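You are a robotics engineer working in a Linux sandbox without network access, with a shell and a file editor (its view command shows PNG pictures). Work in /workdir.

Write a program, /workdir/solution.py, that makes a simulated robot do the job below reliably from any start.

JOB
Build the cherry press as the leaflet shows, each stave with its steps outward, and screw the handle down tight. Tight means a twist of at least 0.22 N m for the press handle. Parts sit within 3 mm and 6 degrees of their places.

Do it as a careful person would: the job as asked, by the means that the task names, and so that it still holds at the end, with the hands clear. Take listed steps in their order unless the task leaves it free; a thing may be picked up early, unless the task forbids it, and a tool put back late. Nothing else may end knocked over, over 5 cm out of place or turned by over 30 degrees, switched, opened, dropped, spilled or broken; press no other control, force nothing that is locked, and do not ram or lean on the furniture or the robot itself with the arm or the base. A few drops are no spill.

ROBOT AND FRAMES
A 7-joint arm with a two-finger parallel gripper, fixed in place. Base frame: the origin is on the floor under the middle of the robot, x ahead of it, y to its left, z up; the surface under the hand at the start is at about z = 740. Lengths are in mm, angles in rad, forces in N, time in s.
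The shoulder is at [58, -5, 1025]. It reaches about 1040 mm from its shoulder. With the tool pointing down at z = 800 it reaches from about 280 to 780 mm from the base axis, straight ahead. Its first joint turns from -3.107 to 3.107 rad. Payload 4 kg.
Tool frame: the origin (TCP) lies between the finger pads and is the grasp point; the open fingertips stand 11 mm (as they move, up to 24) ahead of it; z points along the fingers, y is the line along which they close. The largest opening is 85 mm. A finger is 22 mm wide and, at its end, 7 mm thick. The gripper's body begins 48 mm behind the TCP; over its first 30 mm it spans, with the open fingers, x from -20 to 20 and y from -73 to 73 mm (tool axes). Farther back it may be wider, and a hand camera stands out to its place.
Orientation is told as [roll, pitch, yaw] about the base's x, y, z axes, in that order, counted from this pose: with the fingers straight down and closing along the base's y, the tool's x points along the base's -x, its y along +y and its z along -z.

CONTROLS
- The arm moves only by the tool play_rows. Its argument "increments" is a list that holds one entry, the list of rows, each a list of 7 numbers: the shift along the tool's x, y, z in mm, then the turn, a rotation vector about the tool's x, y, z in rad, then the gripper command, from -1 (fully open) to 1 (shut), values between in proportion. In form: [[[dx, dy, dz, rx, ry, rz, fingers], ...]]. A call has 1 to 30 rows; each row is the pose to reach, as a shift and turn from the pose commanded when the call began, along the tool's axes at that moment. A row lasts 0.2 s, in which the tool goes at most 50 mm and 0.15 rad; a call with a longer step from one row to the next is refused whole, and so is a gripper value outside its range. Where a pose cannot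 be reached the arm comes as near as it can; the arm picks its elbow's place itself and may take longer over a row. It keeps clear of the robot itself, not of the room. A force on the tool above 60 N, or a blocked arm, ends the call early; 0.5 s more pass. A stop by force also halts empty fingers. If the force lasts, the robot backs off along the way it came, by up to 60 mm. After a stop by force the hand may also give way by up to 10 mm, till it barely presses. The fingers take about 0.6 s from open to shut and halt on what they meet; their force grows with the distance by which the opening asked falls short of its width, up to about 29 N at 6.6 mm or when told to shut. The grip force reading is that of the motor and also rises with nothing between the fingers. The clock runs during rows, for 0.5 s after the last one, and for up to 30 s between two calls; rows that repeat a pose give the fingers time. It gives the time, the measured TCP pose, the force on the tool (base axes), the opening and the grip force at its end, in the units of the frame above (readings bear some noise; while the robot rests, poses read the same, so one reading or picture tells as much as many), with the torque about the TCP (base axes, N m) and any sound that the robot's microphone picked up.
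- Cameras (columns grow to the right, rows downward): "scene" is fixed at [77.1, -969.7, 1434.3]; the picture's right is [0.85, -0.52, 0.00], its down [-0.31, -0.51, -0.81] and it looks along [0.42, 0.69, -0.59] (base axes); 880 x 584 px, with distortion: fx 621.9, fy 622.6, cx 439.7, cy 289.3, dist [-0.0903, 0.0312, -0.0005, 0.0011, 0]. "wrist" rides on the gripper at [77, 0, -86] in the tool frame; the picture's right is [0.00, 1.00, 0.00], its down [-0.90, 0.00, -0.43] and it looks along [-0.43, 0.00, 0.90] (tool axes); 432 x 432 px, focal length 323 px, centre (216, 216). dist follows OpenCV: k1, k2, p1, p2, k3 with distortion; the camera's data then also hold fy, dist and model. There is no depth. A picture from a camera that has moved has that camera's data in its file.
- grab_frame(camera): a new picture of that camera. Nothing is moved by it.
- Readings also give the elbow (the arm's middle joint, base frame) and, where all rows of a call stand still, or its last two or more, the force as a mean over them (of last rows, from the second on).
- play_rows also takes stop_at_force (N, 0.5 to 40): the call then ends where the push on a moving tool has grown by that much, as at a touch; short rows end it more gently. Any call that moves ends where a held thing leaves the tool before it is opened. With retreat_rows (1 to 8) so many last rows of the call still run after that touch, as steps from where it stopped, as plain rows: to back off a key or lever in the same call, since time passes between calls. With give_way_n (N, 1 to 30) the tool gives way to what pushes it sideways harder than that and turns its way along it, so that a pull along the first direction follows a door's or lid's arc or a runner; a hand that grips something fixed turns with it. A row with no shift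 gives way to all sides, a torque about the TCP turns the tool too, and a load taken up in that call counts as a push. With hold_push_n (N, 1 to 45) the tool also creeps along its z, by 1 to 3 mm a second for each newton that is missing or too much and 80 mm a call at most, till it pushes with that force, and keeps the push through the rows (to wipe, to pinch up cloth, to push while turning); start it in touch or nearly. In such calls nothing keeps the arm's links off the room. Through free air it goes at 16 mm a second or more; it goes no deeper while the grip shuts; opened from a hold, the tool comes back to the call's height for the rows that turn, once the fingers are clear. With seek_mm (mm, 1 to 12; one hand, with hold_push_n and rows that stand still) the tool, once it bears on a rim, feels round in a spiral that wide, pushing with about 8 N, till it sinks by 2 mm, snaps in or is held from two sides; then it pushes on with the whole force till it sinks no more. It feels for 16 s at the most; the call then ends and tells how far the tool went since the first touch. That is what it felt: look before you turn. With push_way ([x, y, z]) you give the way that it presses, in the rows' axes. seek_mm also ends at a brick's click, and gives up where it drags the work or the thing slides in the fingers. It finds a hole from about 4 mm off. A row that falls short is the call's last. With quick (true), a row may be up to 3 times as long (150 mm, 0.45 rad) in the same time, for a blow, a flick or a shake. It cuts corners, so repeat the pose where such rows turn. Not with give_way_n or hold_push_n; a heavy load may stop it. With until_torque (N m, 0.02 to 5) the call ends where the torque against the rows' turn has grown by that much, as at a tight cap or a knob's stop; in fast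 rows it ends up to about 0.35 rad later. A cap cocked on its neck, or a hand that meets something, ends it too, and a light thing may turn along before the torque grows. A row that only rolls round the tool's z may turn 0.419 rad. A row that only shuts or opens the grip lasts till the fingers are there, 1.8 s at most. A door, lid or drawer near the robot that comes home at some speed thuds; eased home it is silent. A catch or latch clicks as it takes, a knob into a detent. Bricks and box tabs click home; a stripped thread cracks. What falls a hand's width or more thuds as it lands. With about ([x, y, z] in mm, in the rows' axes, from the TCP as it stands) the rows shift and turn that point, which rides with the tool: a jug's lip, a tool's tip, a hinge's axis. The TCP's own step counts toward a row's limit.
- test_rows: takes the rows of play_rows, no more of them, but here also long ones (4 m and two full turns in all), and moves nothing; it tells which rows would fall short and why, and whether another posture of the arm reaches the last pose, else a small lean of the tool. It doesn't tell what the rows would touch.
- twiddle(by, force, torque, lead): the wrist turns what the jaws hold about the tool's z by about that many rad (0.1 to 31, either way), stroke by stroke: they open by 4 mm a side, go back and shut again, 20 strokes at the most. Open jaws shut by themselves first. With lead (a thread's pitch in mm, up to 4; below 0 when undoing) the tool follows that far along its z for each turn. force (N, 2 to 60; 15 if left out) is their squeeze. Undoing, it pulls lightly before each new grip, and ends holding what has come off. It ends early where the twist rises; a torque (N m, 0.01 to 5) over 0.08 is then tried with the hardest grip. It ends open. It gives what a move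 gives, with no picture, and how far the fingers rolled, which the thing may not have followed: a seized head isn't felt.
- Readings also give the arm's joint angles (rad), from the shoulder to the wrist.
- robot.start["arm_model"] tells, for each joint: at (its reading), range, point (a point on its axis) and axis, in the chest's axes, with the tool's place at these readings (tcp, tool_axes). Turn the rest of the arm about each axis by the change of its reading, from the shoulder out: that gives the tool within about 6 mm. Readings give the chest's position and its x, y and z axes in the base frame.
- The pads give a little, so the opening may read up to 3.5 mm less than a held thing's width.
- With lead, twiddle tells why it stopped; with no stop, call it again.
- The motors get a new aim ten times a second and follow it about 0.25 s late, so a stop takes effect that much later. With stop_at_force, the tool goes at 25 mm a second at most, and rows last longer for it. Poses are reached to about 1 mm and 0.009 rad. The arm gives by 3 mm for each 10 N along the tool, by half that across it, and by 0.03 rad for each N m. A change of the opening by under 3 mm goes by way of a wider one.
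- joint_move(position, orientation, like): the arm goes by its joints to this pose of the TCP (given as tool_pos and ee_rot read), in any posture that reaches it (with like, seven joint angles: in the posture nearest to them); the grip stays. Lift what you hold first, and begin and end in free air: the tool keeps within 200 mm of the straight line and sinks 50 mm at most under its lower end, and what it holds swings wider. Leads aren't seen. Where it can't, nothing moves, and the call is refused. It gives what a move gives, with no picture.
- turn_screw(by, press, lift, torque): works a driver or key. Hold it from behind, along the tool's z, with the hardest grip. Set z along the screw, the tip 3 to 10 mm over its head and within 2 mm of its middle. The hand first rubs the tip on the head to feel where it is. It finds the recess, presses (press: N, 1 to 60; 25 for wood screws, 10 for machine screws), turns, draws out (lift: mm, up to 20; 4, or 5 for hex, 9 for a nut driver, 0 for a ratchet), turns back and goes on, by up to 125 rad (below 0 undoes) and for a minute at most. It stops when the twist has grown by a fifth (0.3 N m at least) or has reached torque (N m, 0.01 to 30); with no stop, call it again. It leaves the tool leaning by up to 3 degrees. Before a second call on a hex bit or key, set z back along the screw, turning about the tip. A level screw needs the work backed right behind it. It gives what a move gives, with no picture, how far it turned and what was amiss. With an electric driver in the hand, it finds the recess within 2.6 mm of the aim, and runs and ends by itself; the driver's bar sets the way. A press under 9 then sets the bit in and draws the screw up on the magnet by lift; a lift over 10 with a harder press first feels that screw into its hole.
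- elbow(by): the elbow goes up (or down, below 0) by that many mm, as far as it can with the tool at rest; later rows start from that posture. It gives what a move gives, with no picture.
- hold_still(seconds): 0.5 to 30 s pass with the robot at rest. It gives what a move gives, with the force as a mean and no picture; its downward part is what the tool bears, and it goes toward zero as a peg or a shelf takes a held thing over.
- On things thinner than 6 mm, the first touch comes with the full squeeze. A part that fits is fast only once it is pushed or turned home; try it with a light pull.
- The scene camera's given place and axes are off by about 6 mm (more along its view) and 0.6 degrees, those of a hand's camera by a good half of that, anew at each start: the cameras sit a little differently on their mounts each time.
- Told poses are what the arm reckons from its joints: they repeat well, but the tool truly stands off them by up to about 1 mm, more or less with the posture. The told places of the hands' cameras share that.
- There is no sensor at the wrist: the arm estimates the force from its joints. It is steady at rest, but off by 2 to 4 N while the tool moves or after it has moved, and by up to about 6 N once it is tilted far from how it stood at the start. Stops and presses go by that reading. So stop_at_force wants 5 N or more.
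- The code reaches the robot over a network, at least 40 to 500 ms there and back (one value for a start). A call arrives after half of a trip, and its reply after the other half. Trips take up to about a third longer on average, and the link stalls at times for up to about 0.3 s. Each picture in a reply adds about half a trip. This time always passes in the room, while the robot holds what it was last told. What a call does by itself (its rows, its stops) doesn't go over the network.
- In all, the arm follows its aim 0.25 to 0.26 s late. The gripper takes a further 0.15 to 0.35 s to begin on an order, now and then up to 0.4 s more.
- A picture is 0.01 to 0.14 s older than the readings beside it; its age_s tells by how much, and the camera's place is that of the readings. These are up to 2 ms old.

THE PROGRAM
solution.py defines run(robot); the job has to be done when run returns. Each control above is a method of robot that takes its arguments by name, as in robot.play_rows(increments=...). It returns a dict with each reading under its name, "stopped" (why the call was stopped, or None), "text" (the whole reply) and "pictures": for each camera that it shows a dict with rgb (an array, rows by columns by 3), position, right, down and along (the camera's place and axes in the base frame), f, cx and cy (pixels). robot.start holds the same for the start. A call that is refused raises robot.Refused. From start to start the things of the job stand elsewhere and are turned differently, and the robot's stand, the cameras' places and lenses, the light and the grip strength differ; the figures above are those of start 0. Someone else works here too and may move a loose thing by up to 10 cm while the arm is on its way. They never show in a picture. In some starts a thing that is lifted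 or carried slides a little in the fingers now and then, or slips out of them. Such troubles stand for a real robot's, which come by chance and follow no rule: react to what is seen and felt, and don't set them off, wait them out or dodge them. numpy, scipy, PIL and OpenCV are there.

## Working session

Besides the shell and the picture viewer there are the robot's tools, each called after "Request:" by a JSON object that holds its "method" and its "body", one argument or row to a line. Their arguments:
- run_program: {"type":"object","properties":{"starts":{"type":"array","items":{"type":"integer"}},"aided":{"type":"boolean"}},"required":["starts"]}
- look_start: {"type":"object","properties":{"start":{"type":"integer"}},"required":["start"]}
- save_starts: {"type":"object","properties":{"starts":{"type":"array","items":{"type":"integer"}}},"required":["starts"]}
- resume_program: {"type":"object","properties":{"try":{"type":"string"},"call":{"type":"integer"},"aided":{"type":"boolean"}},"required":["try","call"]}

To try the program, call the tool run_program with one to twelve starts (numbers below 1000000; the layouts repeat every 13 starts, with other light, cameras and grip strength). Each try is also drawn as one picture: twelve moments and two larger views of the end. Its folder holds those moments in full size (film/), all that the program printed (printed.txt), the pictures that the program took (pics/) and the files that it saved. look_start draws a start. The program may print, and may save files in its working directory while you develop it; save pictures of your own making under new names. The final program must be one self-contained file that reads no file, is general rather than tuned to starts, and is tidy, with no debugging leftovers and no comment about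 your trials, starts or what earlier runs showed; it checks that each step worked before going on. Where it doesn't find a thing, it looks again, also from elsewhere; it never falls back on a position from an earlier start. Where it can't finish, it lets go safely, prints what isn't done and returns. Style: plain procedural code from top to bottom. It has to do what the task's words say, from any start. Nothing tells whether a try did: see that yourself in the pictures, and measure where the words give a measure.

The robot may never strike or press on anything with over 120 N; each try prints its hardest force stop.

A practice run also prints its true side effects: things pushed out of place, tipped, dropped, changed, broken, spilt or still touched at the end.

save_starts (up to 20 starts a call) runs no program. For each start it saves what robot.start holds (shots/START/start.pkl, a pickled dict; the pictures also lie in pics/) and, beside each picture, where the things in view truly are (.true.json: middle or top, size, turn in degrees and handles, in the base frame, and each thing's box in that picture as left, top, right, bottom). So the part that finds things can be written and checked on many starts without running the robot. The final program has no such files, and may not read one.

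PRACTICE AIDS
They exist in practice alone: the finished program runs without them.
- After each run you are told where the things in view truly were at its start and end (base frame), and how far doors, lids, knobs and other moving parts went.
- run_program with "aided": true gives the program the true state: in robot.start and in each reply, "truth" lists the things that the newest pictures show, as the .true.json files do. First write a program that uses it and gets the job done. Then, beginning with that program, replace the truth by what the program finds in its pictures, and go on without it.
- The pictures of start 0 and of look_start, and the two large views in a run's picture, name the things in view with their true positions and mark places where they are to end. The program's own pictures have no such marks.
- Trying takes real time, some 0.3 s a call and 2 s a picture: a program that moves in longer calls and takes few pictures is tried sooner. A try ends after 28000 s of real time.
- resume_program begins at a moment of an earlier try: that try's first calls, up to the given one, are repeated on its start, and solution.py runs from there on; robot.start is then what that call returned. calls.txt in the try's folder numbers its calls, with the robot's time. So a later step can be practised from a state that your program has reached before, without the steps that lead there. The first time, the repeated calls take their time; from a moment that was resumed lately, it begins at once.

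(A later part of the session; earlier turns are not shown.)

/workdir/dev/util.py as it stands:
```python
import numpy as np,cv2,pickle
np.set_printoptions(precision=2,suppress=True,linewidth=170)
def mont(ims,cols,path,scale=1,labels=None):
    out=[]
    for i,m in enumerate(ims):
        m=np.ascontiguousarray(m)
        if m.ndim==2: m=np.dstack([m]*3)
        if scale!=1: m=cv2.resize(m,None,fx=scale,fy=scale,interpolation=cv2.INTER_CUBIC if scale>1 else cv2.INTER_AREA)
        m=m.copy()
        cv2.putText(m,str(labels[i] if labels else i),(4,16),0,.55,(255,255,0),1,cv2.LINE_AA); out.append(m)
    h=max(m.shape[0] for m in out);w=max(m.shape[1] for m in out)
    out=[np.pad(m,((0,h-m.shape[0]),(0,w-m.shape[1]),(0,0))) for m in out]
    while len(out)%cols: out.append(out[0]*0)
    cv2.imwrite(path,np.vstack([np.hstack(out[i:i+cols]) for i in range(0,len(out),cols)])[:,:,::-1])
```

View /workdir/v/seq.png

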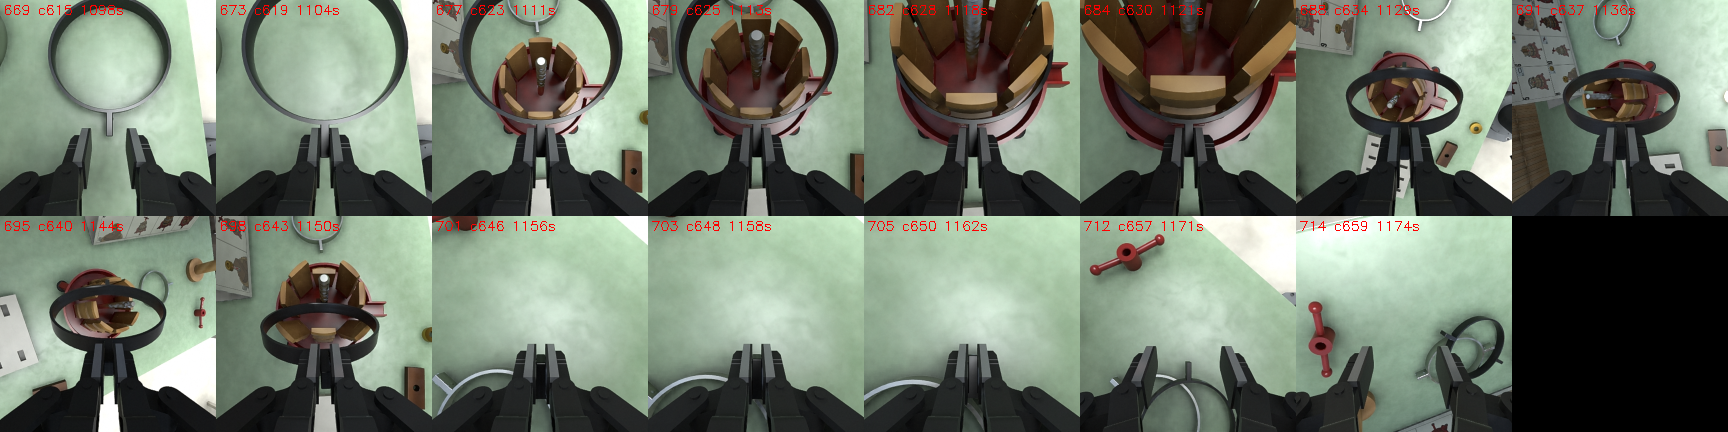

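```bash
cd /workdir; cat src/50_*.py; sed -n 1,400p src/40_*.py | sed -n '/^def take/,$p' | head -5; grep -n "^def " src/40_*.py
```

```text
# ---------------------------------------------------------------- keeping clear

def cloud_without(*left_out):
    """Points on everything that stands on the table, but for some things."""
    skins = [apply(item["pose"], skin_of(item["kind"])) for item in things_without(*left_out)]
    return np.vstack([S["clutter"]] + skins)


def things_without(*left_out):
    return [item for item in S["things"] if all(item is not other for other in left_out)]


def gap_to(model, T, cloud, far, mirrored=False):
    """Least distance from points to a model at a pose, or to it and its mirror image in y; no more than far."""
    local = T[:3, :3].T @ cloud.T - (T[:3, 3] @ T[:3, :3])[:, None]
    if mirrored:
        local[1] = np.abs(local[1])
    for k in (2, 0, 1):
        local = local[:, (local[k] > model["low"][k] - far) & (local[k] < model["high"][k] + far)]
    return min(far, distance_to(model, local.T).min()) if local.size else far


def lowest(model, T):
    """Height of a model's lowest point over the table."""
    return (model["hull"] @ T[2, :3]).min() + T[2, 3] - TABLE


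def hand_gap(T, opening, cloud, far=25.0):
    return gap_to(hand_model(round(opening)), T, cloud, far, True)


def hand_height(T, opening):
    model = hand_model(round(opening))
    return min(lowest(model, T), lowest(model, T @ np.diag([1, -1, 1, 1])))


def arm_gap(q, cloud):
    """Least distance of the forearm from the table and from what stands high on it."""
    _, elbow, wrist = pose_for(q)
    high = cloud[cloud[:, 2] > min(elbow[2], wrist[2]) - 90] - wrist
    share = np.clip(high @ (elbow - wrist) / S["links"][1] ** 2, 0, 1)
    return min(length(high - share[:, None] * (elbow - wrist)).min(initial=999), wrist[2] - TABLE) - 65


def clearance(q, cloud, load=None):
    """Least distance of the arm, the hand and what it holds from everything else, up to 25 mm.

    Height over the table counts for less, so that they also pass over a part that has been moved unseen.
    A load (opening, model, hold) stands in for what is held now.
    """
    T = pose_for(q)[0]
    opening, model, hold = load or (S["opening"], S["held"] and S["held"]["model"], S.get("in hand"))
    gaps = [hand_gap(T, opening, cloud), 0.43 * hand_height(T, opening), arm_gap(q, cloud)]
    if model:
        gaps += [gap_to(model, T @ hold, cloud, 25.0), 0.5 * lowest(model, T @ hold)]
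    return min(gaps)


def inside_table(points):
    """How far points are inside the table's outline."""
    return -(np.asarray(points)[..., :2] @ S["outline"][:, :2].T + S["outline"][:, 2]).max(-1)


def raised(q, height, cloud):
    """A posture that holds the tool so much higher, as far aside as a clear way there takes; in a list, if any."""
    T = pose_for(q)[0]
    offsets = sorted(itertools.product((0, -40, -80, 60, -130, -200, 120, -280), (0, 70, -70, 140, -140)), key=length)
    for outward, aside in offsets:
        higher = joints_for(shift(*apply(turn(z=q[0]), (outward, aside, height))) @ T, 0.04)
        if higher is not None and np.abs(higher - q).max() < 1.8 and is_clear([q, higher], cloud):
            return [higher]
    return []


def is_clear(corners, cloud):
    postures = chain(corners)[1:]
    return all(clearance(q, cloud) > 18 for k in range(5) for q in postures[k::5])


def chain(corners):
    """Close postures along straight lines between some."""
    legs = [np.linspace(a, b, int(np.abs(b - a) @ [35, 35, 28, 16, 18, 8] / 1.5) + 2)[1:]
            for a, b in zip(corners, corners[1:])]
    return np.vstack([corners[0]] + legs)


def route_cost(corners):
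    """Short routes are best, and those that carry a part low, over the table and not over the press."""
    postures = chain(corners)
    cost = len(postures) + 3.0 * len(corners)
    if S["held"]:
        places = np.array([apply(pose_for(q)[0] @ S["in hand"], S["held"]["model"]["middle"]) for q in postures[::3]])
        cost += 20 * np.sum(inside_table(places) < 40) + np.sum(places[:, 2] - TABLE) / 150
        cost += 20 * np.sum(ramp(length(places[:, :2] - S["pan"]["pose"][:2, 3]), 190, 110))
    return cost


def free_air(T, cloud, opening=None, load=None):
    """The nearest pose with room all round, also for that opening, to which a clear straight move leads from T.

    For a load that is only thought of, any such pose will do.
    """
    def room_at(P, slack):
        q = joints_for(P, slack)
        return -999 if q is None else clearance(q, cloud, load)

    def can_open(P):
        return opening is None or min(hand_gap(P, opening, cloud), hand_height(P, opening)) > 10

    first, up, back = room_at(T, 0.5), np.array([0, 0, 1.0]), -T[:3, 2]
    if first > 23 and can_open(T):
        return T
    sides = [up + share * turn(z=k * PI / 4)[:3, 0] for share in (0.5, 1.5, 6) for k in range(8)]
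    best = np.inf, None
    for way in map(unit, [up, up + back, back] + sides):
        cost = 0
        for far in range(8, 180, 8):
            P = shift(*far * way) @ T
            room = room_at(P, 0.06 + 0.04 * leniency() if load else 0.1)
            cost += 32 - room
            if room < min(0.7 * first, first - 1.5) or cost > best[0]:
                break
            if room > 23 and can_open(P):
                best = cost, P
                break
        if load and best[1] is not None:
            break
    return best[1]


def back_out(opening=None):
    """Takes the hand into free air, and there sets the fingers if an opening is given."""
    cloud = cloud_without()
    out = free_air(S["aim"], cloud, opening)
    if out is None:
        report("no way out")
        out = shift(z=60) @ S["aim"] @ shift(z=-40)
    clear = out is S["aim"] or glide(out, 0.45) or not S["reply"]["stopped"] and clearance(posture_now(), cloud) > 15
    if opening is not None and abs(opening - S["opening"]) > 1:
        set_fingers(opening)
    return clear


def find_route(start, end, cloud):
    """Postures between which the arm can go straight, from one to another in free air."""
    if not S["held"] and is_clear([start, end], cloud):
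        return [start, end]
    ups, downs = ([[]] + [raised(q, height, cloud) for height in (50, 110, 190, 290)] for q in (start, end))
    routes = [[start, *up, *down, end] for up in ups for down in downs]
    for up, down in zip(ups, downs):
        a, b = (up or [start])[0], (down or [end])[0]
        for outward, height in ((0, 0), (90, 0), (-90, 0), (-170, 0), (0, 60), (-90, 150)):
            half = pose_for((a + b) / 2)[0]
            half[:3, 3] = (pose_for(a)[0][:3, 3] + pose_for(b)[0][:3, 3]) / 2
            middle = joints_for(shift(*outward * unit(half[:2, 3]), height) @ half)
            if middle is not None:
                routes.append([start, *up, middle, *down, end])
    return next((corners for corners in sorted(routes, key=route_cost) if is_clear(corners, cloud)), None)


def swing_to(q):
    """Goes straight to a posture by the joints. Tells whether it got there, or None if that is refused."""
    T = pose_for(q)[0]
    angles = Rotation.from_matrix((T @ DOWN)[:3, :3]).as_euler("xyz")
    try:
        note(S["robot"].joint_move(position=T[:3, 3].tolist(), orientation=angles.tolist(),
                                   like=np.insert(q, 2, 0).tolist()))
    except S["robot"].Refused as why:
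        report("refused", str(why)[:200])
        return None
    arrived = not S["reply"]["stopped"] and difference(S["tool"], T)[0] < 3
    S["aim"] = T if arrived else S["tool"]
    return arrived


def go_leg(a, b):
    """Goes from one posture to another. Long legs go by the joints, because rows would let the elbow wander."""
    if np.abs(b - a)[[0, 3, 5]].max() < 0.3:
        return play(paced([S["aim"]] + [pose_for(q)[0] for q in chain([a, b])[1:]], 0.8))
    first, half, last = (pose_for(q)[0][:3, 3] for q in (a, (a + b) / 2, b))
    straight = length(half - (first + last) / 2) < 150 and half[2] > min(first[2], last[2]) - 25
    arrived = swing_to(b) if straight and np.abs(b - a).max() < 2.4 else None
    return go_leg(a, (a + b) / 2) and go_leg((a + b) / 2, b) if arrived is None else arrived


def posture_now():
    q = joints_for(S["tool"], 0.5)
    if q is None:
        return joints_now()
    return joints_now() + wrap(q - joints_now())


def travel(T):
    """Takes the tool to a pose by a clear route. Tells whether it got there."""
    cloud = cloud_without()
    entry = free_air(T, cloud)
    if entry is None or not back_out():
        report("no entry", entry is None)
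        return False
    corners = find_route(posture_now(), joints_for(entry, 0.5), cloud)
    if corners is None:
        report("no route")
        return False
    return all(go_leg(a, b) for a, b in zip(corners, corners[1:])) and (entry is T or glide(T, 0.45))


# ---------------------------------------------------------------- choosing views

def share_in_sight(points, eye, others):
    return np.mean(trace(others, eye, points - eye)[0] > 0.98)


def look_at(points, distance, slant, earlier=(), ignore=(), twist=0.0):
    """Takes a picture of some points from about that distance and that slant, unlike the earlier views.

    With twist, the hand is also to be turned unlike in those. Gives None where no view is to be had.
    """
    points = np.atleast_2d(points)
    target, here, options = points.mean(0), posture_now(), []
    old_ways = [unit(camera_of(view)[:3, 3] - target) for view in earlier]
    others = [item for item in things_without(*ignore) if apply(item["pose"], item["model"]["hull"])[:, 2].max() > 795]
    to_tool = turn(x=-0.08) @ inverse(S["mount"])
    for lean, side in [(0, 0)] + list(itertools.product((14, 27, 40, 52), range(0, 360, 30))):
        way = turn(-lean * DEG * np.sin(side * DEG), lean * DEG * np.cos(side * DEG))
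        cost = abs(lean - slant) / 22 + sum(6 * max(0, 1 - length(way[:3, 2] - old) / 0.6) for old in old_ways)
        cost += 8 * (1 - share_in_sight(points, target + distance * way[:3, 2], others))
        for extra, roll in itertools.product((0, 50, 110, 200), range(0, 360, 30)):
            T = shift(*target) @ way @ shift(z=distance + extra) @ turn(z=roll * DEG) @ DOWN @ to_tool
            q = joints_for(T)
            if q is not None:
                alike = sum(max(0, 1 - difference(T, view["pose"])[1] / 1.5) for view in earlier) if twist else 0
                options.append((cost + extra / 45 + strain(q) + 0.5 * length(q - here) + twist * alike, T, q))
    cloud, tries = cloud_without(), 0
    for _, T, q in sorted(options, key=lambda option: option[0]):
        if clearance(q, cloud) >= 25 and hand_height(T, S["opening"]) > 60:
            if travel(T):
                view = snapshot()
                return dict(view, carried=[thing(S["held"]["kind"], view["pose"] @ S["in hand"])] if S["held"] else [])
            tries += 1
            if tries == 3:
                break
    return None

9:def learn_arm(start):
15:def joints_for(T, slack=0.0):
29:def pose_for(q):
37:def strain(q):
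42:def joints_now():
46:def note(reply):
53:def play(poses, **options):
67:def paced(poses, speed=1.0):
83:def glide(T, speed=1.0, **options):
88:def aim_fingers(opening):
92:def set_fingers(opening):
97:def snapshot():
103:def scene_view():
```

```bash
cd /workdir; python3 - <<'E'
import cv2,numpy as np,json,glob
d='runs/029_start194/pics/'
ims=[]
for n in (673,677,679,682,684,688,698,701):
    ims.append(cv2.imread(d+f'{n}_wrist.png')); j=json.load(open(d+f'{n}_wrist.json')); print(n,j.get('position'),j.get('along'))
print(j)
cv2.imwrite('v/a.png',np.vstack([np.hstack(ims[:4]),np.hstack(ims[4:])]))
E
cat dev/lib.py; cat dev/t2.py; cat dev/t4.py; cat dev/mk.py
```

```text
673 [536.0, 177.7, 926.8] [0.0715, -0.0839, -0.9939]
677 [513.7, 454.2, 1113.2] [0.0799, -0.0867, -0.993]
679 [513.4, 453.5, 1064.7] [0.0796, -0.0875, -0.993]
682 [511.3, 456.9, 1002.1] [0.0896, -0.1082, -0.9901]
684 [511.0, 456.8, 968.7] [0.094, -0.109, -0.9896]
688 [594.8, 311.1, 1218.0] [-0.1843, 0.2474, -0.9512]
698 [511.2, 455.2, 1116.3] [0.0861, -0.0963, -0.9916]
701 [681.7, 143.8, 933.7] [0.0068, -0.1232, -0.9923]
{'position': [681.7, 143.8, 933.7], 'right': [-1.0, -0.0005, -0.0068], 'down': [0.0003, 0.9924, -0.1231], 'along': [0.0068, -0.1232, -0.9923], 'f': 322.7, 'cx': 216.0, 'cy': 216.0, 'age_s': 0.095}
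import glob,time,json,os,sys
exec(open('/workdir/dev/util.py').read())
for _f in sorted(glob.glob('/workdir/src/*.py')): exec(compile(open(_f).read(),_f,'exec'))
TOLD_MOUNT=frame(*CAMERA_AXES,(77,0,-86.1));S['mount']=S['told mount']=TOLD_MOUNT.copy()
exec(open('/workdir/dev/draw.py').read())
S['scene mount']=np.eye(4)
def load_run(d):
    global VIEWS
    VIEWS={v['n']:v for v in pickle.load(open(d+'/views.pkl','rb'))}
def load_state(p):
    S.clear();S.update(pickle.load(open(p,'rb')));S.setdefault('told mount',TOLD_MOUNT)
    for it in S['things']+([S['held']] if S['held'] else []): it['model']=model_of(it['kind'])
def get_view(n):
    r=VIEWS[n];p=dict(r['meta'],rgb=cv2.imdecode(np.frombuffer(r['png'],np.uint8),1))
    if r['gain'] is not None: S['hand gain']=r['gain']
    S['mount']=r['mount']
    v=make_view(p,r['opening'] if r['cam']=='wrist' else None)
    v['things']=[dict(t,model=model_of(t['kind'])) for t in r['things']];v['truth']=r['truth']
    v['held']=r['held'] and dict(r['held'],model=model_of(r['held']['kind']),pose=v['pose']@r['hold'])
    return v
def dev_main(robot):
    if not RESUME: return _run(robot)
    if S['held']: S['tight'] = screw_down(S['held'])
    build_press(); back_out(max(48, S["opening"])); print(steps_left(), S['tight'])
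def _lay(item, attitudes, places=None, lift=0):
    kind = item['kind']
    if not inspect(item): return report('LAY lost')
    cloud = cloud_without(item)
    places = places or [apply(t['pose'], item['model']['middle']) for t in table_goals(thing(kind, shift(*middle_of(item))), cloud, [])[::12]][:2]
    goals = [goal(laid(kind, a, p, y * DEG, lift), 0, rule_for_table, None) for a in attitudes for p in places for y in range(0, 360, 30)]
    plan = plan_move(item, usable(item, grasps_of(item), cloud, 300), goals, cloud)
    report('LAY', item, plan and plan['cost'])
    if plan and pick(item, plan['grasp']):
        t, l = deliver(goals)
        if t: let_go(l)
        put_down()
    if all(item is not o for o in S['things']): recover(kind, apply(S["tool"] @ S["in hand"], item["model"]["middle"]))
    item['moved'] = True
def dev_main(robot):
    begin(robot); take_stock(0); v = int(abs(robot.start['pictures']['scene']['position'][0]) * 10) % 2
    st = choose('stave'); _lay(st, [STEPS_UP], [middle_of(S['rack'])], 17.8)
    for k in range(2):
        if inspect(st): report('NUDGE', st); nudge(st)
    inspect(st); report('NUDGED', st)
    both = lambda a: [turn(x=a), turn(x=-a)]
    for kind, seq in (('plunger', [[turn(y=1.5)]]), ('block', [[turn(y=PI / 2)]]), ('block', [[turn(y=PI / 2)], both(PI / 2)]), ('collar', [[turn(x=1.45)]] * v), ('handle', [both(1.4), both(2.75)][:2 - v])):
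        for a in seq: _lay(choose(kind), a)
        ok = build_in(kind); print(kind, ok, D['n'], end='; ')
        if not ok: break
    back_out(50); print(S['tight'])
#!/usr/bin/env python3
# usage: mk.py TAIL [state.pkl]  -> solution.py with dev harness
import sys,glob,base64,zlib,re,ast
s=''.join(open(f).read() for f in sorted(glob.glob('/workdir/src/*.py')))+open('/workdir/dev/harness.py').read()+open(sys.argv[1]).read()
if len(sys.argv)>2:
    s+='\nRESUME=(%d,%r)\n'%(int(re.findall(r'state_(\d+)',sys.argv[2])[0]),base64.b64encode(zlib.compress(open(sys.argv[2],'rb').read())).decode())
else: s+='\nRESUME=None\n'
ast.parse(s);open('/workdir/solution.py','w').write(s)
```

View /workdir/v/a.png

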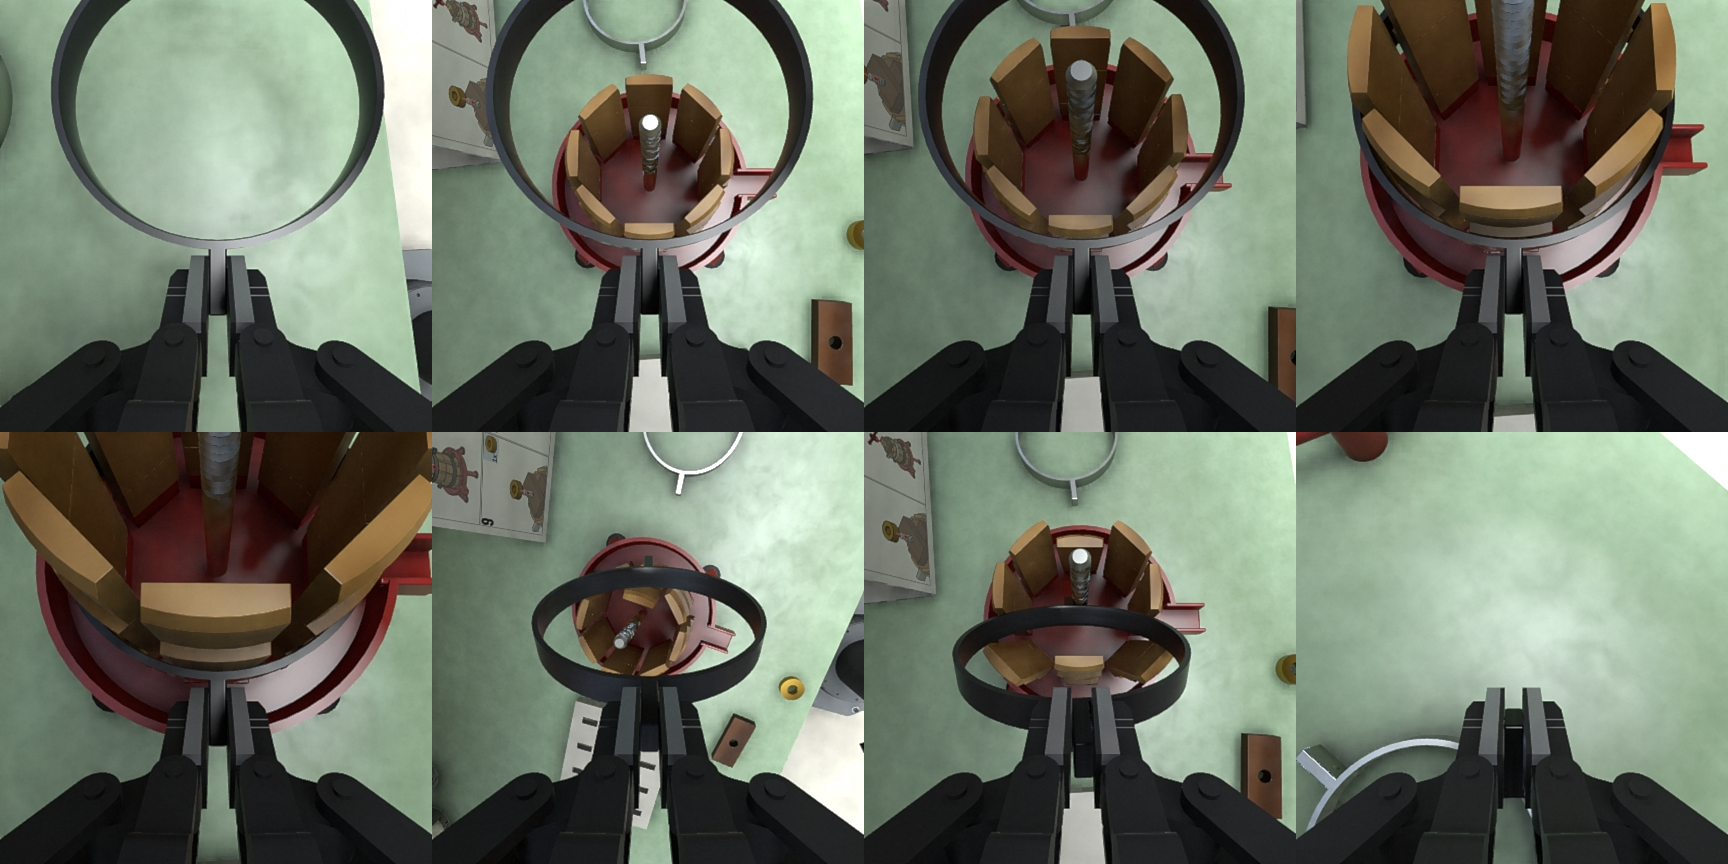

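```bash
cd /workdir; cat src/30_*.py; sed -n 42,110p src/40_*.py
```

```text
# ---------------------------------------------------------------- fitting models to pictures

CAMERA_AXES = (0, 1, 0), (-0.9026, 0, -0.4305), (-0.4305, 0, 0.9026)  # of the hand camera, in the tool's axes
OPPONENT = np.array([[0.33, 0.33, 0.33], [1, -1, 0], [0.3, 0.3, -0.6]], np.float32)


def make_view(picture, opening=None):
    """A picture, its colours balanced on the table top. With an opening, it is the hand camera's."""
    rgb = picture["rgb"].astype(np.float32)
    few = rgb[::4, ::4].reshape(-1, 3)
    r, g, b = few.T
    green = few[(g * g > 1.22 * r * b) & (g > 0.92 * r) & (b > 0.58 * g) & (g > 60)]
    key = "scene gain" if opening is None else "hand gain"
    if len(green) > 400:
        S[key] = np.array(GREEN, np.float32) / np.median(green, axis=0)
    rgb *= S.get(key, 1)
    camera = frame(picture["right"], picture["down"], picture["along"], picture["position"])
    camera[:3, :3] = Rotation.from_matrix(camera[:3, :3]).as_matrix()
    return dict(rgb=rgb, tones=cv2.GaussianBlur(rgb @ OPPONENT.T, (0, 0), 0.6), opening=opening,
                pose=camera if opening is None else camera @ inverse(S["told mount"]), dist=picture.get("dist"),
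                focal=np.array([picture["f"], picture.get("fy", picture["f"])]),
                centre=np.array([picture["cx"], picture["cy"]]) - 0.5)


def camera_of(view):
    return view["pose"] @ S["scene mount" if view["opening"] is None else "mount"]


def project(view, points):
    """Pixels of points, and whether they are in the picture."""
    local = apply(inverse(camera_of(view)), points)
    xy = local[..., :2] / np.maximum(local[..., 2:], 1.0)
    square = np.sum(xy ** 2, -1, keepdims=True)
    if view["dist"] is not None:
        k1, k2, p1, p2, k3 = view["dist"]
        radial = 1 + square * (k1 + square * (k2 + square * k3))
        xy = xy * (radial + 2 * (xy @ [p2, p1])[..., None]) + square * [p2, p1]
    pixels = xy * view["focal"] + view["centre"]
    size = np.array(view["rgb"].shape[1::-1])
    return pixels, (local[..., 2] > 20) & (square[..., 0] < 2) & np.all((pixels > 2) & (pixels < size - 3), -1)


def rays_through(view, pixels):
    """The hand camera's place, and its rays through some pixels."""
    camera = camera_of(view)
    return camera[:3, 3], np.c_[(pixels - view["centre"]) / view["focal"], np.ones(len(pixels))] @ camera[:3, :3].T


def sample(image, pixels):
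    """An image's values at a two-dimensional array of pixels."""
    return cv2.remap(image, np.clip(pixels, -9, 2000).astype(np.float32), None, cv2.INTER_LINEAR,
                     borderMode=cv2.BORDER_REPLICATE)


def fingers_in(view):
    """The fingers in a view, and what they carried past."""
    if view["opening"] is None or view.get("of fingers"):
        return []
    return [dict(kind="hand", pose=view["pose"], model=finger_model(round(view["opening"])))] + view.get("carried", [])


def trace(items, origin, rays):
    """What rays meet first: how far along, which of the things (-1 for none), and the colour to be expected."""
    reach, owner = np.full(len(rays), np.inf), np.full(len(rays), -1)
    colour = np.tile(np.array(GREEN) * 0.85, (len(rays), 1))
    ways = unit(rays)
    for k, item in enumerate(items):
        toward = middle_of(item) - origin
        near = np.flatnonzero(toward @ toward - (ways @ toward) ** 2 < item["model"]["radius"] ** 2)
        if len(near):
            at, normal, paint = cast(item, origin, rays[near])
            closer = at < reach[near]
            near = near[closer]
            reach[near], owner[near] = at[closer], k
            colour[near] = paint[closer] * np.clip(0.45 + 0.55 * normal[closer, 2:], 0.25, 1)
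    return reach, owner, colour


def visible_edges(item, view, others):
    """The edge points of a thing that should show in a view, with the change of tone across each."""
    model, T, camera = item["model"], item["pose"], camera_of(view)
    eye = camera[:3, 3]
    sight = apply(inverse(T), eye) - model["marks"]
    left, right = np.sum(sight * model["left"], 1) > 0, np.sum(sight * model["right"], 1) > 0
    sharp = np.sum(model["left"] * model["right"], 1) < 0.92
    points = apply(T, model["marks"])
    index = np.flatnonzero(((left != right) | (sharp & left)) & project(view, points)[1])
    if len(index) < 4:
        return None
    rays = points[index] - eye
    depth = rays @ camera[:3, 2]
    aside = unit(np.cross(rays, model["along"][index] @ T[:3, :3].T)) * (depth / view["focal"][0])[:, None]
    items = [item] + [other for other in others if other is not item] + fingers_in(view)
    reach, owner, colour = (np.split(a, 3) for a in trace(items, eye, np.vstack([rays, rays + aside, rays - aside])))
    change = (colour[1] - colour[2]) @ OPPONENT.T
    keep = (reach[0] > 1 - 0.8 / depth) & (length(change) > 9) & ((owner[1] == 0) | (owner[2] == 0))
    for k in (1, 2):
        keep &= (owner[k] == 0) | (reach[k] > 1 - 1.5 / depth)
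    if keep.sum() < 4:
        return None
    return dict(index=index[keep], change=change[keep], outward=(1.0 * (owner[2] == 0) - (owner[1] == 0))[keep])


def match_edges(item, view, edges, span):
    """Looks across each edge point, so many pixels far, for the like edge in the picture."""
    model, T = item["model"], item["pose"]
    points = apply(T, model["marks"][edges["index"]])
    pixels = project(view, points)[0]
    along = project(view, points + model["along"][edges["index"]] @ T[:3, :3].T)[0] - pixels
    tangent = unit(along)
    normal = np.c_[-tangent[:, 1], tangent[:, 0]]
    step = 0.5 if span < 5 else 1.0
    offsets = np.arange(-np.ceil(span / step) - 2, np.ceil(span / step) + 3) * step
    line = pixels[:, None] + offsets[:, None] * normal[:, None]
    tones = sum(sample(view["tones"], line + k * tangent[:, None]) for k in (-1.3, 0, 1.3)) / 3
    slope = (tones[:, 2:] - tones[:, :-2]) / (2 * step) * (140 / (tones[:, 1:-1, :1] + 40))
    unlike = 1.0 if item["kind"] in SHINY else 0.6 if view.get("in shadow") else 0.15
    strength = np.maximum(np.einsum("nkc,nc->nk", slope, unit(edges["change"])), unlike * length(slope))
    before, here, after = strength[:, :-2], strength[:, 1:-1], strength[:, 2:]
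    offsets = offsets[2:-2]
    merit = np.where((here >= before) & (here > after), here * np.exp(-0.7 * (offsets / span) ** 2), 0)
    best = np.arange(len(points)), merit.argmax(1)
    bend = np.minimum(before[best] + after[best] - 2 * here[best], -1e-6)
    miss = offsets[best[1]] + step * np.clip(0.5 * (before[best] - after[best]) / bend, -0.5, 0.5)
    wanted = np.clip(0.12 * length(edges["change"]), 3, 7)
    found = np.clip((here[best] - 1.2) / wanted, 0, 1) * (merit[best] > 0)
    weight = np.minimum(length(along), 6) / 4 * np.clip(length(edges["change"]) / 35, 0, 1)
    return dict(edges, points=points, pixels=pixels, normal=normal, miss=miss, found=found, weight=weight)


def edge_equations(item, view, match, span):
    """Weighted linear equations for a small move of the thing (base axes) and of the camera (its own axes).

    Blur and glare make an outline fatter or thinner all round, so that is left out of them.
    """
    camera = camera_of(view)
    local = apply(inverse(camera), match["points"])
    pull = match["normal"] * view["focal"] / local[:, 2:]
    pull = np.c_[pull, -np.sum(pull * local[:, :2], 1) / local[:, 2]]
    world = pull @ camera[:3, :3].T
    rows = np.c_[world, np.cross(match["points"] - middle_of(item), world), -pull, -np.cross(local, pull),
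                 match["miss"], match["outward"]]
    scale = max(0.5, span / 3)
    weight = match["weight"] * match["found"] / (1 + (match["miss"] / scale) ** 2) ** 2 / scale ** 2
    square = rows.T @ (rows * weight[:, None])
    square -= np.outer(square[-1], square[-1]) / (square[-1, -1] + 6)
    return square[:12, :12], square[:12, 12]


def table_equations(item):
    """Equations that keep a thing from sinking into the table."""
    points = apply(item["pose"], item["model"]["hull"])
    points = points[points[:, 2] < TABLE - 0.3]
    rows = np.c_[points * 0 + [0, 0, 1], np.cross(points - middle_of(item), [0, 0, 1])]
    weight = 30 / max(1, len(points))
    return weight * rows.T @ rows, weight * rows.T @ (TABLE - 0.3 - points[:, 2])


def leeway(shifts, turns, axes=None, pivot=(0, 0, 0)):
    """How firmly a pose is believed: from the likely errors along and about some axes (else the base's).

    The turns are about a pivot, given from the thing's middle.
    """
    R = np.kron(np.eye(2), np.eye(3) if axes is None else axes[:3, :3])
    R[3:, :3] = np.cross(pivot, R[:3, :3].T).T
    return R @ np.diag(1 / np.r_[shifts, turns] ** 2) @ R.T


FLAT = leeway((30, 30, 0.05), (1e-4, 1e-4, 0.5))
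FREE = leeway((15, 15, 8), (0.2, 0.2, 0.3))
FIXED = leeway((1e-3, 1e-3, 1e-3), (1e-5, 1e-5, 1e-5))
MOUNT_LEEWAY = leeway((4, 4, 4), (0.01, 0.01, 0.01))


def fit(items, views, spans, firmness=FLAT, others=(), mount=None):
    """Moves things, and the camera mount if one is named, until their edges lie on those in the views."""
    size = 6 * len(items) + 6
    prior = block_diag(*[item.get("firmness", firmness) for item in items], MOUNT_LEEWAY if mount else FIXED * 1e4)
    moved = np.zeros(size)
    scene = list(items) + [other for other in others if all(other is not item for item in items)]
    for span in spans:
        pairs = [(k, view, visible_edges(item, view, scene)) for k, item in enumerate(items) for view in views]
        for _ in range(3):
            A, b = prior.copy(), -prior @ moved
            for k, view, edges in pairs:
                if edges is not None:
                    square, side = edge_equations(items[k], view, match_edges(items[k], view, edges, span), span)
                    own = np.r_[6 * k:6 * k + 6, size - 6:size]
                    A[np.ix_(own, own)] += square
                    b[own] += side
            for k, item in enumerate(items):
                square, side = table_equations(item)
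                A[6 * k:6 * k + 6, 6 * k:6 * k + 6] += square
                b[6 * k:6 * k + 6] += side
            change = np.linalg.solve(A, b)
            moved += change
            for item, step in zip(items, change.reshape(-1, 6)):
                item["pose"] = shift(*step[:3]) @ about(middle_of(item), turn(*step[3:])) @ item["pose"]
            if mount:
                S[mount] = S[mount] @ shift(*change[-6:-3]) @ turn(*change[-3:])


def support(item, views, others=()):
    """How much of a thing's edges is found in the views just where it should be, and how much should show."""
    seen = due = 0.0
    for view in views:
        edges = visible_edges(item, view, others)
        if edges is not None:
            match = match_edges(item, view, edges, 2.5)
            seen += np.sum(match["weight"] * match["found"] * np.exp(-(match["miss"] / 1.5) ** 2))
            due += match["weight"].sum()
    return seen, due

def joints_now():
    return np.delete(S["reply"]["joint angles"], 2)


def note(reply):
    T = shift(*reply["tool_pos"])
    T[:3, :3] = Rotation.from_euler("xyz", reply["ee_rot"]).as_matrix()
    S.update(reply=reply, tool=T @ DOWN, opening=reply["grip_width"])
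    return reply


def play(poses, **options):
    """Takes the tool through poses, one to a row. Tells whether it got to the end unhindered."""
    for first in range(0, len(poses), 30):
        steps = [inverse(S["aim"]) @ T for T in poses[first:first + 30]]
        rows = [[*map(float, D[:3, 3]), *map(float, rotation_vector(D)), S["fingers"]] for D in steps]
        reply = note(S["robot"].play_rows(increments=[rows], **options))
        S["aim"] = poses[first + len(rows) - 1]
        gap, angle = difference(S["tool"], S["aim"])
        if reply["stopped"] or gap > 3 + 0.6 * length(reply["force"]) or angle > 0.03 + 0.05 * length(reply["moment"]):
            S["aim"] = S["tool"]
            return False
    return True


def paced(poses, speed=1.0):
    """Rows along a fine chain of poses, starting and ending gently."""
    effort = [max(gap / 43, angle / 0.118, 1e-6) for gap, angle in map(difference, poses, poses[1:])]
    done = np.r_[0, np.cumsum(effort)] / speed
    for count in itertools.count(1):
        steps = np.minimum(1, 0.35 * np.minimum(np.arange(count) + 1, count - np.arange(count)))
        if steps.sum() >= done[-1]:
            break
    rows = []
    for place in np.interp(np.cumsum(steps) / steps.sum() * done[-1], done, np.arange(len(poses))):
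        k = min(int(place), len(poses) - 2)
        D = inverse(poses[k]) @ poses[k + 1]
        rows.append(poses[k] @ shift(*D[:3, 3] * (place - k)) @ turn(*rotation_vector(D) * (place - k)))
    return rows


def glide(T, speed=1.0, **options):
    """A straight move of the tool."""
    return play(paced([S["aim"], T], speed), **options)


def aim_fingers(opening):
    S["fingers"] = float(np.clip(1 - opening / 42.5, -1, 1))


def set_fingers(opening):
    aim_fingers(opening)
    play([S["aim"]] * 2)


def snapshot():
    view = make_view(S["robot"].grab_frame(camera="wrist")["pictures"]["wrist"], S["opening"])
    S["tool"] = view["pose"]
    return view


def scene_view():
    return make_view(S["robot"].grab_frame(camera="scene")["pictures"]["scene"])
```

```bash
cd /workdir; cat dev/lg.sh; ls runs/028_start180; python3 - <<'E'
import glob,re
for f in sorted(glob.glob('runs/02[28]_*/log.txt')+glob.glob('runs/018_*/log.txt')):
    L=open(f).read().splitlines()
    on=None;out=[]
    for l in L:
        if ' plan ' in l:
            on='wide' if 'wide hoop' in l else 'narrow' if 'narrow hoop' in l else None
            if on: out.append('\n   '+on+':')
        elif on and re.search(r' (hold|high|slid|down|aside) ?',l):
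            w=l.split(None,2)[-1] if False else l
            m=re.search(r' (hold|high|slid|down|aside)(.*)',l)
            t=m.group(2)
            if m.group(1)=='hold':
                v=re.findall(r'-?\d+\.?\d*',t); out.append('h%s/%s'%(v[0],v[5]))
            elif m.group(1)=='down':
                v=re.findall(r'-?\d+\.?\d*',t); out.append('D(z%s)'%v[3])
            else: out.append(m.group(1).upper()+(t if m.group(1)=='high' else ''))
    print(f[5:17],' '.join(out)[:420])
E
```

```text
#!/bin/bash
# lg.sh RUN from to
awk -v a=$2 -v b=$3 '$1>=a && $1<=b && $2!="=="' /workdir/runs/$1/log.txt | sed -E 's/; the commanded.*//; s/the force on the tool changed by as much as was asked/force/; s/ +/ /g' | cut -c1-${W:-150}
calls.pkl
calls.txt
film
film.png
log.txt
pics
printed.txt
solution.py
state_0062.pkl
state_0086.pkl
state_0114.pkl
state_0136.pkl
state_0162.pkl
state_0189.pkl
state_0212.pkl
state_0241.pkl
state_0263.pkl
state_0289.pkl
state_0315.pkl
state_0338.pkl
state_0368.pkl
state_0392.pkl
state_0420.pkl
state_0444.pkl
state_0475.pkl
state_0497.pkl
state_0511.pkl
state_0536.pkl
state_0564.pkl
state_0595.pkl
state_0624.pkl
state_0654.pkl
state_0679.pkl
state_0707.pkl
state_0731.pkl
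state_0756.pkl
state_0777.pkl
state_0893.pkl
views.pkl
018_start130 
   wide: h0.888/0.1 h0.858/0.1 h0.869/-0. D(z37.2) h0.89/0.1 D(z0.3) h0.833/-0.1 
   narrow: h0.799/0.1 h0.797/0.3 h0.776/-0.3 D(z-0.1) h0.799/-0.2 
   narrow: h0.911/0.2 h0.875/0.1 h0.915/0.1 D(z20.1) h0.905/-0.2 D(z0.4) h0.885/-0.2
018_start131 
   wide: h0.836/0.6 SLID h0.797/-3.4 h0.823/-0.4 h0.775/0.1 D(z36.6) h0.823/0. D(z0.8) h0.76/0.1 
   narrow: h0.909/0.2 h0.842/-0.2 h0.836/-0.1 D(z20.) h0.929/0.2 D(z0.3) h0.845/-0.
018_start132 
   wide: h0.871/0.1 h0.88/0.3 h0.885/-0. D(z36.2) h0.881/-0.3 D(z0.5) h0.862/-0.1 
   narrow: h0.929/0.2 h0.906/-0.1 h0.911/-0.1 D(z19.8) h0.933/0.2 D(z0.2) h0.807/-0.1
018_start133 
   wide: h0.874/-0.1 h0.868/-0.1 h0.849/0. D(z37.1) h0.883/-0. D(z0.5) h0.873/0.1 
   narrow: h0.935/0.2 h0.923/0.1 h0.914/0.1 D(z19.7) h0.905/-0.3 D(z0.2) h0.859/-0.1
018_start134 
   wide: h0.896/0. h0.867/0.2 h0.851/0. D(z37.1) h0.877/-0.3 D(z0.1) h0.843/0.1 
   narrow: h0.936/0.3 h0.913/0.2 h0.913/0.1 D(z19.6) h0.897/-0.4 D(z0.1) h0.882/-0.
018_start135 
   wide: h0.907/0. h0.889/0. h0.872/0. D(z37.1) h0.875/0.1 D(z0.3) h0.855/-0.1 
   narrow: h0.954/0.4 h0.922/-0. h0.926/0.1 D(z19.9) h0.953/-0.1 D(z0.) h0.908/-0.1
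018_start136 
   wide: h0.83/0.2 h0.845/0.2 h0.84/-0.1 D(z36.3) h0.869/-0.4 D(z0.6) h0.834/0.1 
   narrow: h0.938/-0. h0.924/-0.1 h0.912/0.1 D(z20.1) h0.923/-0.1 D(z0.4) h0.89/0.1
018_start137 
   wide: h0.874/0.5 h0.893/-0.2 h0.892/0.1 D(z36.9) h0.91/-0.5 D(z0.5) h0.56/0.2 
   narrow: h0.92/0.3 SLID h0.919/-4.1 h0.929/-0.3 h0.922/0.1 D(z19.8) SLID h0.842/-3.3 D(z0.6) h0.85/-0.5
018_start138 
   wide: h0.875/0.1 SLID SLID h0.76/-3.8 h0.829/-0.9 h0.838/0.1 D(z36.8) h0.851/0.3 D(z0.2) h0.845/-0.1 
   narrow: h0.899/-0.1 h0.899/0. h0.849/0. D(z-0.4) h0.874/-0.4 
   narrow: h0.893/0.2 h0.898/0.1 h0.893/0.1 D(z19.8) h0.889/-0.4 D(z0.3) h0.826/-0.2
018_start139 
   wide: h0.742/0. h0.742/0.1 h0.786/-0.1 D(z0.1) h0.723/-0.2 
   wide: h0.758/0. h0.709/-0.1 h0.709/0.2 D(z36.6) h0.795/-0.2 D(z0.3) h0.755/0.1 
   narrow: 
   narrow: h0.804/0.6 h0.77/-0.1 h0.785/0.1 D(z0.1) h0.609/0.1 
   narrow: h0.912/0.3 h0.817/-0.1 h0.796/-0.1 D(z19.3) h0.808/-0.2 D(z0.6) h0.736/0.4
018_start140 
018_start142 
   wide: h0.793/0.1 h0.818/0.3 h0.804/-0. D(z36.6) h0.82/-0.5 D(z0.3) h0.787/0.2 
   narrow: h0.837/-0.1 h0.847/-0.1 h0.805/0. D(z-0.9) h0.715/-0. 
   narrow: h0.916/0.1 h0.839/0.1 h0.86/0.1 D(z20.1) h0.831/-0.4 D(z-0.2) h0.757/-0.
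022_start143 
   wide: h0.894/-0.1 h0.874/-0.1 h0.871/0. D(z37.) h0.851/0.1 D(z0.3) h0.829/0. 
   narrow: h0.929/0. h0.923/0.1 h0.879/-0. D(z-0.1) h0.74/0.1 
   narrow: h0.946/-0. h0.928/-0.1 h0.927/0. D(z19.8) h0.927/-0.1 D(z0.8) h0.902/-0.
022_start144 
   wide: h0.84/0.4 h0.837/-0.2 h0.793/-0.2 D(z37.4) h0.814/-0.4 D(z-0.1) h0.625/0.4 
   narrow: h0.901/0.1 h0.875/-0.2 h0.887/-0.1 D(z20.4) h0.94/0.2 D(z1.3) h0.745/-0.2
022_start145 
   wide: h0.866/-0. h0.86/0.1 h0.85/0.2 D(z36.2) h0.846/-0.3 D(z0.6) h0.814/-0.1 
   narrow: h0.931/0. h0.901/-0.2 h0.904/-0.1 D(z19.7) h0.951/0.2 D(z0.1) h0.838/-0.1
022_start146 
   wide: h0.885/0.1 h0.873/-0. h0.858/0. D(z37.2) h0.882/0.1 D(z0.4) h0.826/-0.1 
   narrow: h0.937/0.2 h0.931/0.1 h0.914/0.1 D(z19.6) h0.911/-0.3 D(z0.2) h0.882/-0.1
022_start147 
   wide: h0.839/-0.3 h0.799/-0.1 h0.79/0.1 D(z37.) h0.83/-0.2 D(z0.6) h0.789/0.6 
   narrow: h0.899/0.2 SLID h0.879/-3.1 h0.892/-0.3 h0.88/0.1 D(z20.) h0.853/-0.4 D(z0.5) h0.806/0.1
022_start148 
   wide: h0.865/-0.1 h0.845/-0.1 h0.831/0. D(z36.6) h0.862/0.3 D(z0.2) h0.86/-0.1 
   narrow: h0.953/0.3 h0.908/-0.1 h0.908/0.1 D(z20.1) h0.89/-0.5 D(z0.2) h0.826/0.3
022_start150 
   wide: h0.797/0.4 h0.785/-0.2 h0.779/0.2 D(z36.2) h0.835/-1.2 D(z0.5) h0.47/0.8 
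   narrow: h0.954/0.3 h0.892/-0.1 h0.862/0. D(z19.7) h0.839/-0.4 D(z0.7) h0.741/0.1
022_start151 
   wide: h0.797/-0.3 h0.747/0.2 h0.733/-0. D(z36.7) h0.795/-0.6 D(z0.3) h0.759/0.5 
   narrow: h0.696/-0.2 h0.714/0.2 h0.585/-0.1 D(z-0.4) h0.689/-0.2 
   narrow: h0.843/0. h0.84/0.2 h0.832/0.1 D(z19.8) h0.794/-0.5 D(z0.6) h0.649/0.5
022_start152 
   wide: h0.49/-0.2 h0.113/0.2 h0.142/-0. D(z0.) h0.486/0.4 
   wide: h0.863/-0.2 SLID h0.828/-2.9 h0.816/-0.3 h0.828/-0.2 h0.823/0.2 D(z36.7) h0.886/-0.1 D(z-0.3) h0.841/0. 
   narrow: h0.933/0. h0.906/-0.1 h0.907/0. D(z19.9) h0.916/0.2 D(z0.5) h0.83/-0.1
022_start153 
   wide: h0.846/0.1 h0.863/0.2 h0.839/0. D(z37.4) h0.866/-0.3 D(z0.6) h0.832/0.3 
   narrow: h0.927/0.1 h0.923/0. h0.916/0.1 D(z20.1) h0.898/-0.3 D(z1.1) h0.86/-0.1
022_start154 
   wide: h0.76/-0.1 h0.725/0.1 h0.72/0.1 D(z36.) h0.763/-0.4 D(z0.1) h0.763/0.3 
   narrow: h0.822/-0. h0.79/-0.2 h0.746/-0.1 D(z19.5) h0.773/0.1 D(z0.6) h0.611/-0.2
022_start155 
   wide: h0.866/-0.2 h0.853/0.3 h0.833/0.1 D(z37.3) h0.883/-0.2 D(z-0.) h0.808/0. 
   narrow: h0.86/0.3 h0.851/0. h0.837/0. D(z-0.4) h0.791/-0.2 
   narrow: h0.939/0.3 SLID h0.931/-8.1 h0.925/-0. h0.918/0.1 D(z20.) h0.917/-0.1 D(z1.) h0.887/0.
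028_start180 
   wide: h0.816/-0.1 h0.77/0.1 h0.757/0.1 D(z37.) h0.816/-0.3 D(z0.8) h0.765/0.1 
   narrow: h0.838/-0. h0.804/-0.4 h0.776/-0.1 D(z19.7) h0.769/0.2 D(z0.) h0.679/-0.2
028_start181 
   wide: h0.863/-0.2 h0.843/0.3 h0.848/0. D(z37.4) h0.847/-0.5 D(z0.3) h0.846/0.3 
   narrow: h0.924/-0.3 h0.922/0.1 h0.85/0. D(z-0.7) h0.785/-0. 
   narrow: h0.934/-0. SLID h0.915/-2.5 h0.899/-0. D(z20.1) h0.905/-0.2 D(z0.5) h0.891/0.3
028_start182 
   wide: h0.837/0. h0.789/-0.2 h0.794/0.1 D(z37.) h0.853/0. D(z0.6) h0.85/0.1 
   narrow: h0.856/0.1 h0.899/-0.2 h0.785/0. D(z0.3) h0.853/-0. 
   narrow: h0.923/0.1 h0.894/0.2 h0.879/0.2 D(z19.8) h0.87/-0.4 D(z0.3) h0.805/-0.2
028_start183 
   wide: h0.724/0.2 h0.754/0. h0.723/-0.2 D(z36.1) h0.8/-0.6 D(z0.1) h0.638/0.4 
   narrow: h0.872/-0.1 h0.805/-0.2 h0.832/-0.2 D(z19.3) h0.899/0.3 D(z0.7) h0.767/-0.
028_start184 
   wide: h0.834/-0.1 h0.806/-0.1 h0.811/0.1 D(z36.3) h0.866/-0.2 D(z0.6) h0.832/0.5 
   narrow: h0.918/0.1 h0.869/-0.3 h0.886/-0.1 D(z19.8) h0.939/0.3 D(z-0.) h0.821/-0.2
028_start185 
   wide: h0.864/-0.1 h0.838/-0.1 h0.823/0.1 D(z36.8) h0.866/-0.1 D(z0.2) h0.864/0.3 
   narrow: h0.941/-0. h0.913/0.1 h0.911/0.2 D(z20.1) h0.898/-0.4 D(z0.1) h0.874/-0.1
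028_start186 
   wide: 
   wide: h0.86/0.1 h0.86/0.1 h0.861/0. D(z37.) h0.858/-0.4 D(z-0.1) h0.823/0.1 
   narrow: h0.893/0.2 SLID h0.743/-2.9 h0.886/-1.1 h0.858/-0.2 h0.885/0.1 D(z20.) h0.869/0.1 D(z0.8) SLID h0.847/-0.5
028_start187 
   wide: h0.864/0.1 h0.838/-0.2 h0.82/0.2 D(z36.5) h0.866/0.3 D(z0.1) h0.845/-0.3 
   narrow: h0.954/0.1 h0.903/-0.2 h0.894/0.1 D(z20.1) h0.9/-0.3 D(z0.2) h0.842/0.1
028_start188 
   wide: h0.721/0.3 h0.722/-0.2 h0.727/0.1 D(z36.4) h0.809/-0.3 D(z0.2) h0.725/0.3 
   narrow: h0.908/0. h0.856/-0.1 h0.811/-0. D(z19.5) h0.821/0.1 D(z0.3) h0.722/-0.1
028_start189 
   wide: h0.756/0.3 h0.743/-0.4 h0.768/0.4 D(z36.5) h0.809/-1. D(z0.4) h0.457/0.8 
   narrow: h0.929/0.1 h0.832/-0.3 h0.792/-0.1 D(z20.) h0.776/-0.1 D(z0.2) h0.646/-0.1
028_start191 
   wide: h0.667/0.3 h0.664/-0.1 h0.664/-0. D(z0.2) h0.672/0. 
   wide: h0.873/-0. h0.864/0.2 h0.85/0.1 D(z36.9) h0.864/-0.3 D(z-0.1) h0.865/0. 
   narrow: h0.939/-0. h0.915/-0.2 h0.92/-0. D(z19.9) h0.945/0.1 D(z0.3) h0.85/-0.2
028_start192 
   wide: h0.857/-0.1 SLID h0.841/-2.5 h0.831/-0.4 D(z36.9) h0.85/0.1 D(z0.1) h0.812/0.4 
   narrow: h0.907/0.2 h0.923/0. h0.914/0.1 D(z20.2) h0.913/-0.3 D(z0.4) h0.878/-0.1
```

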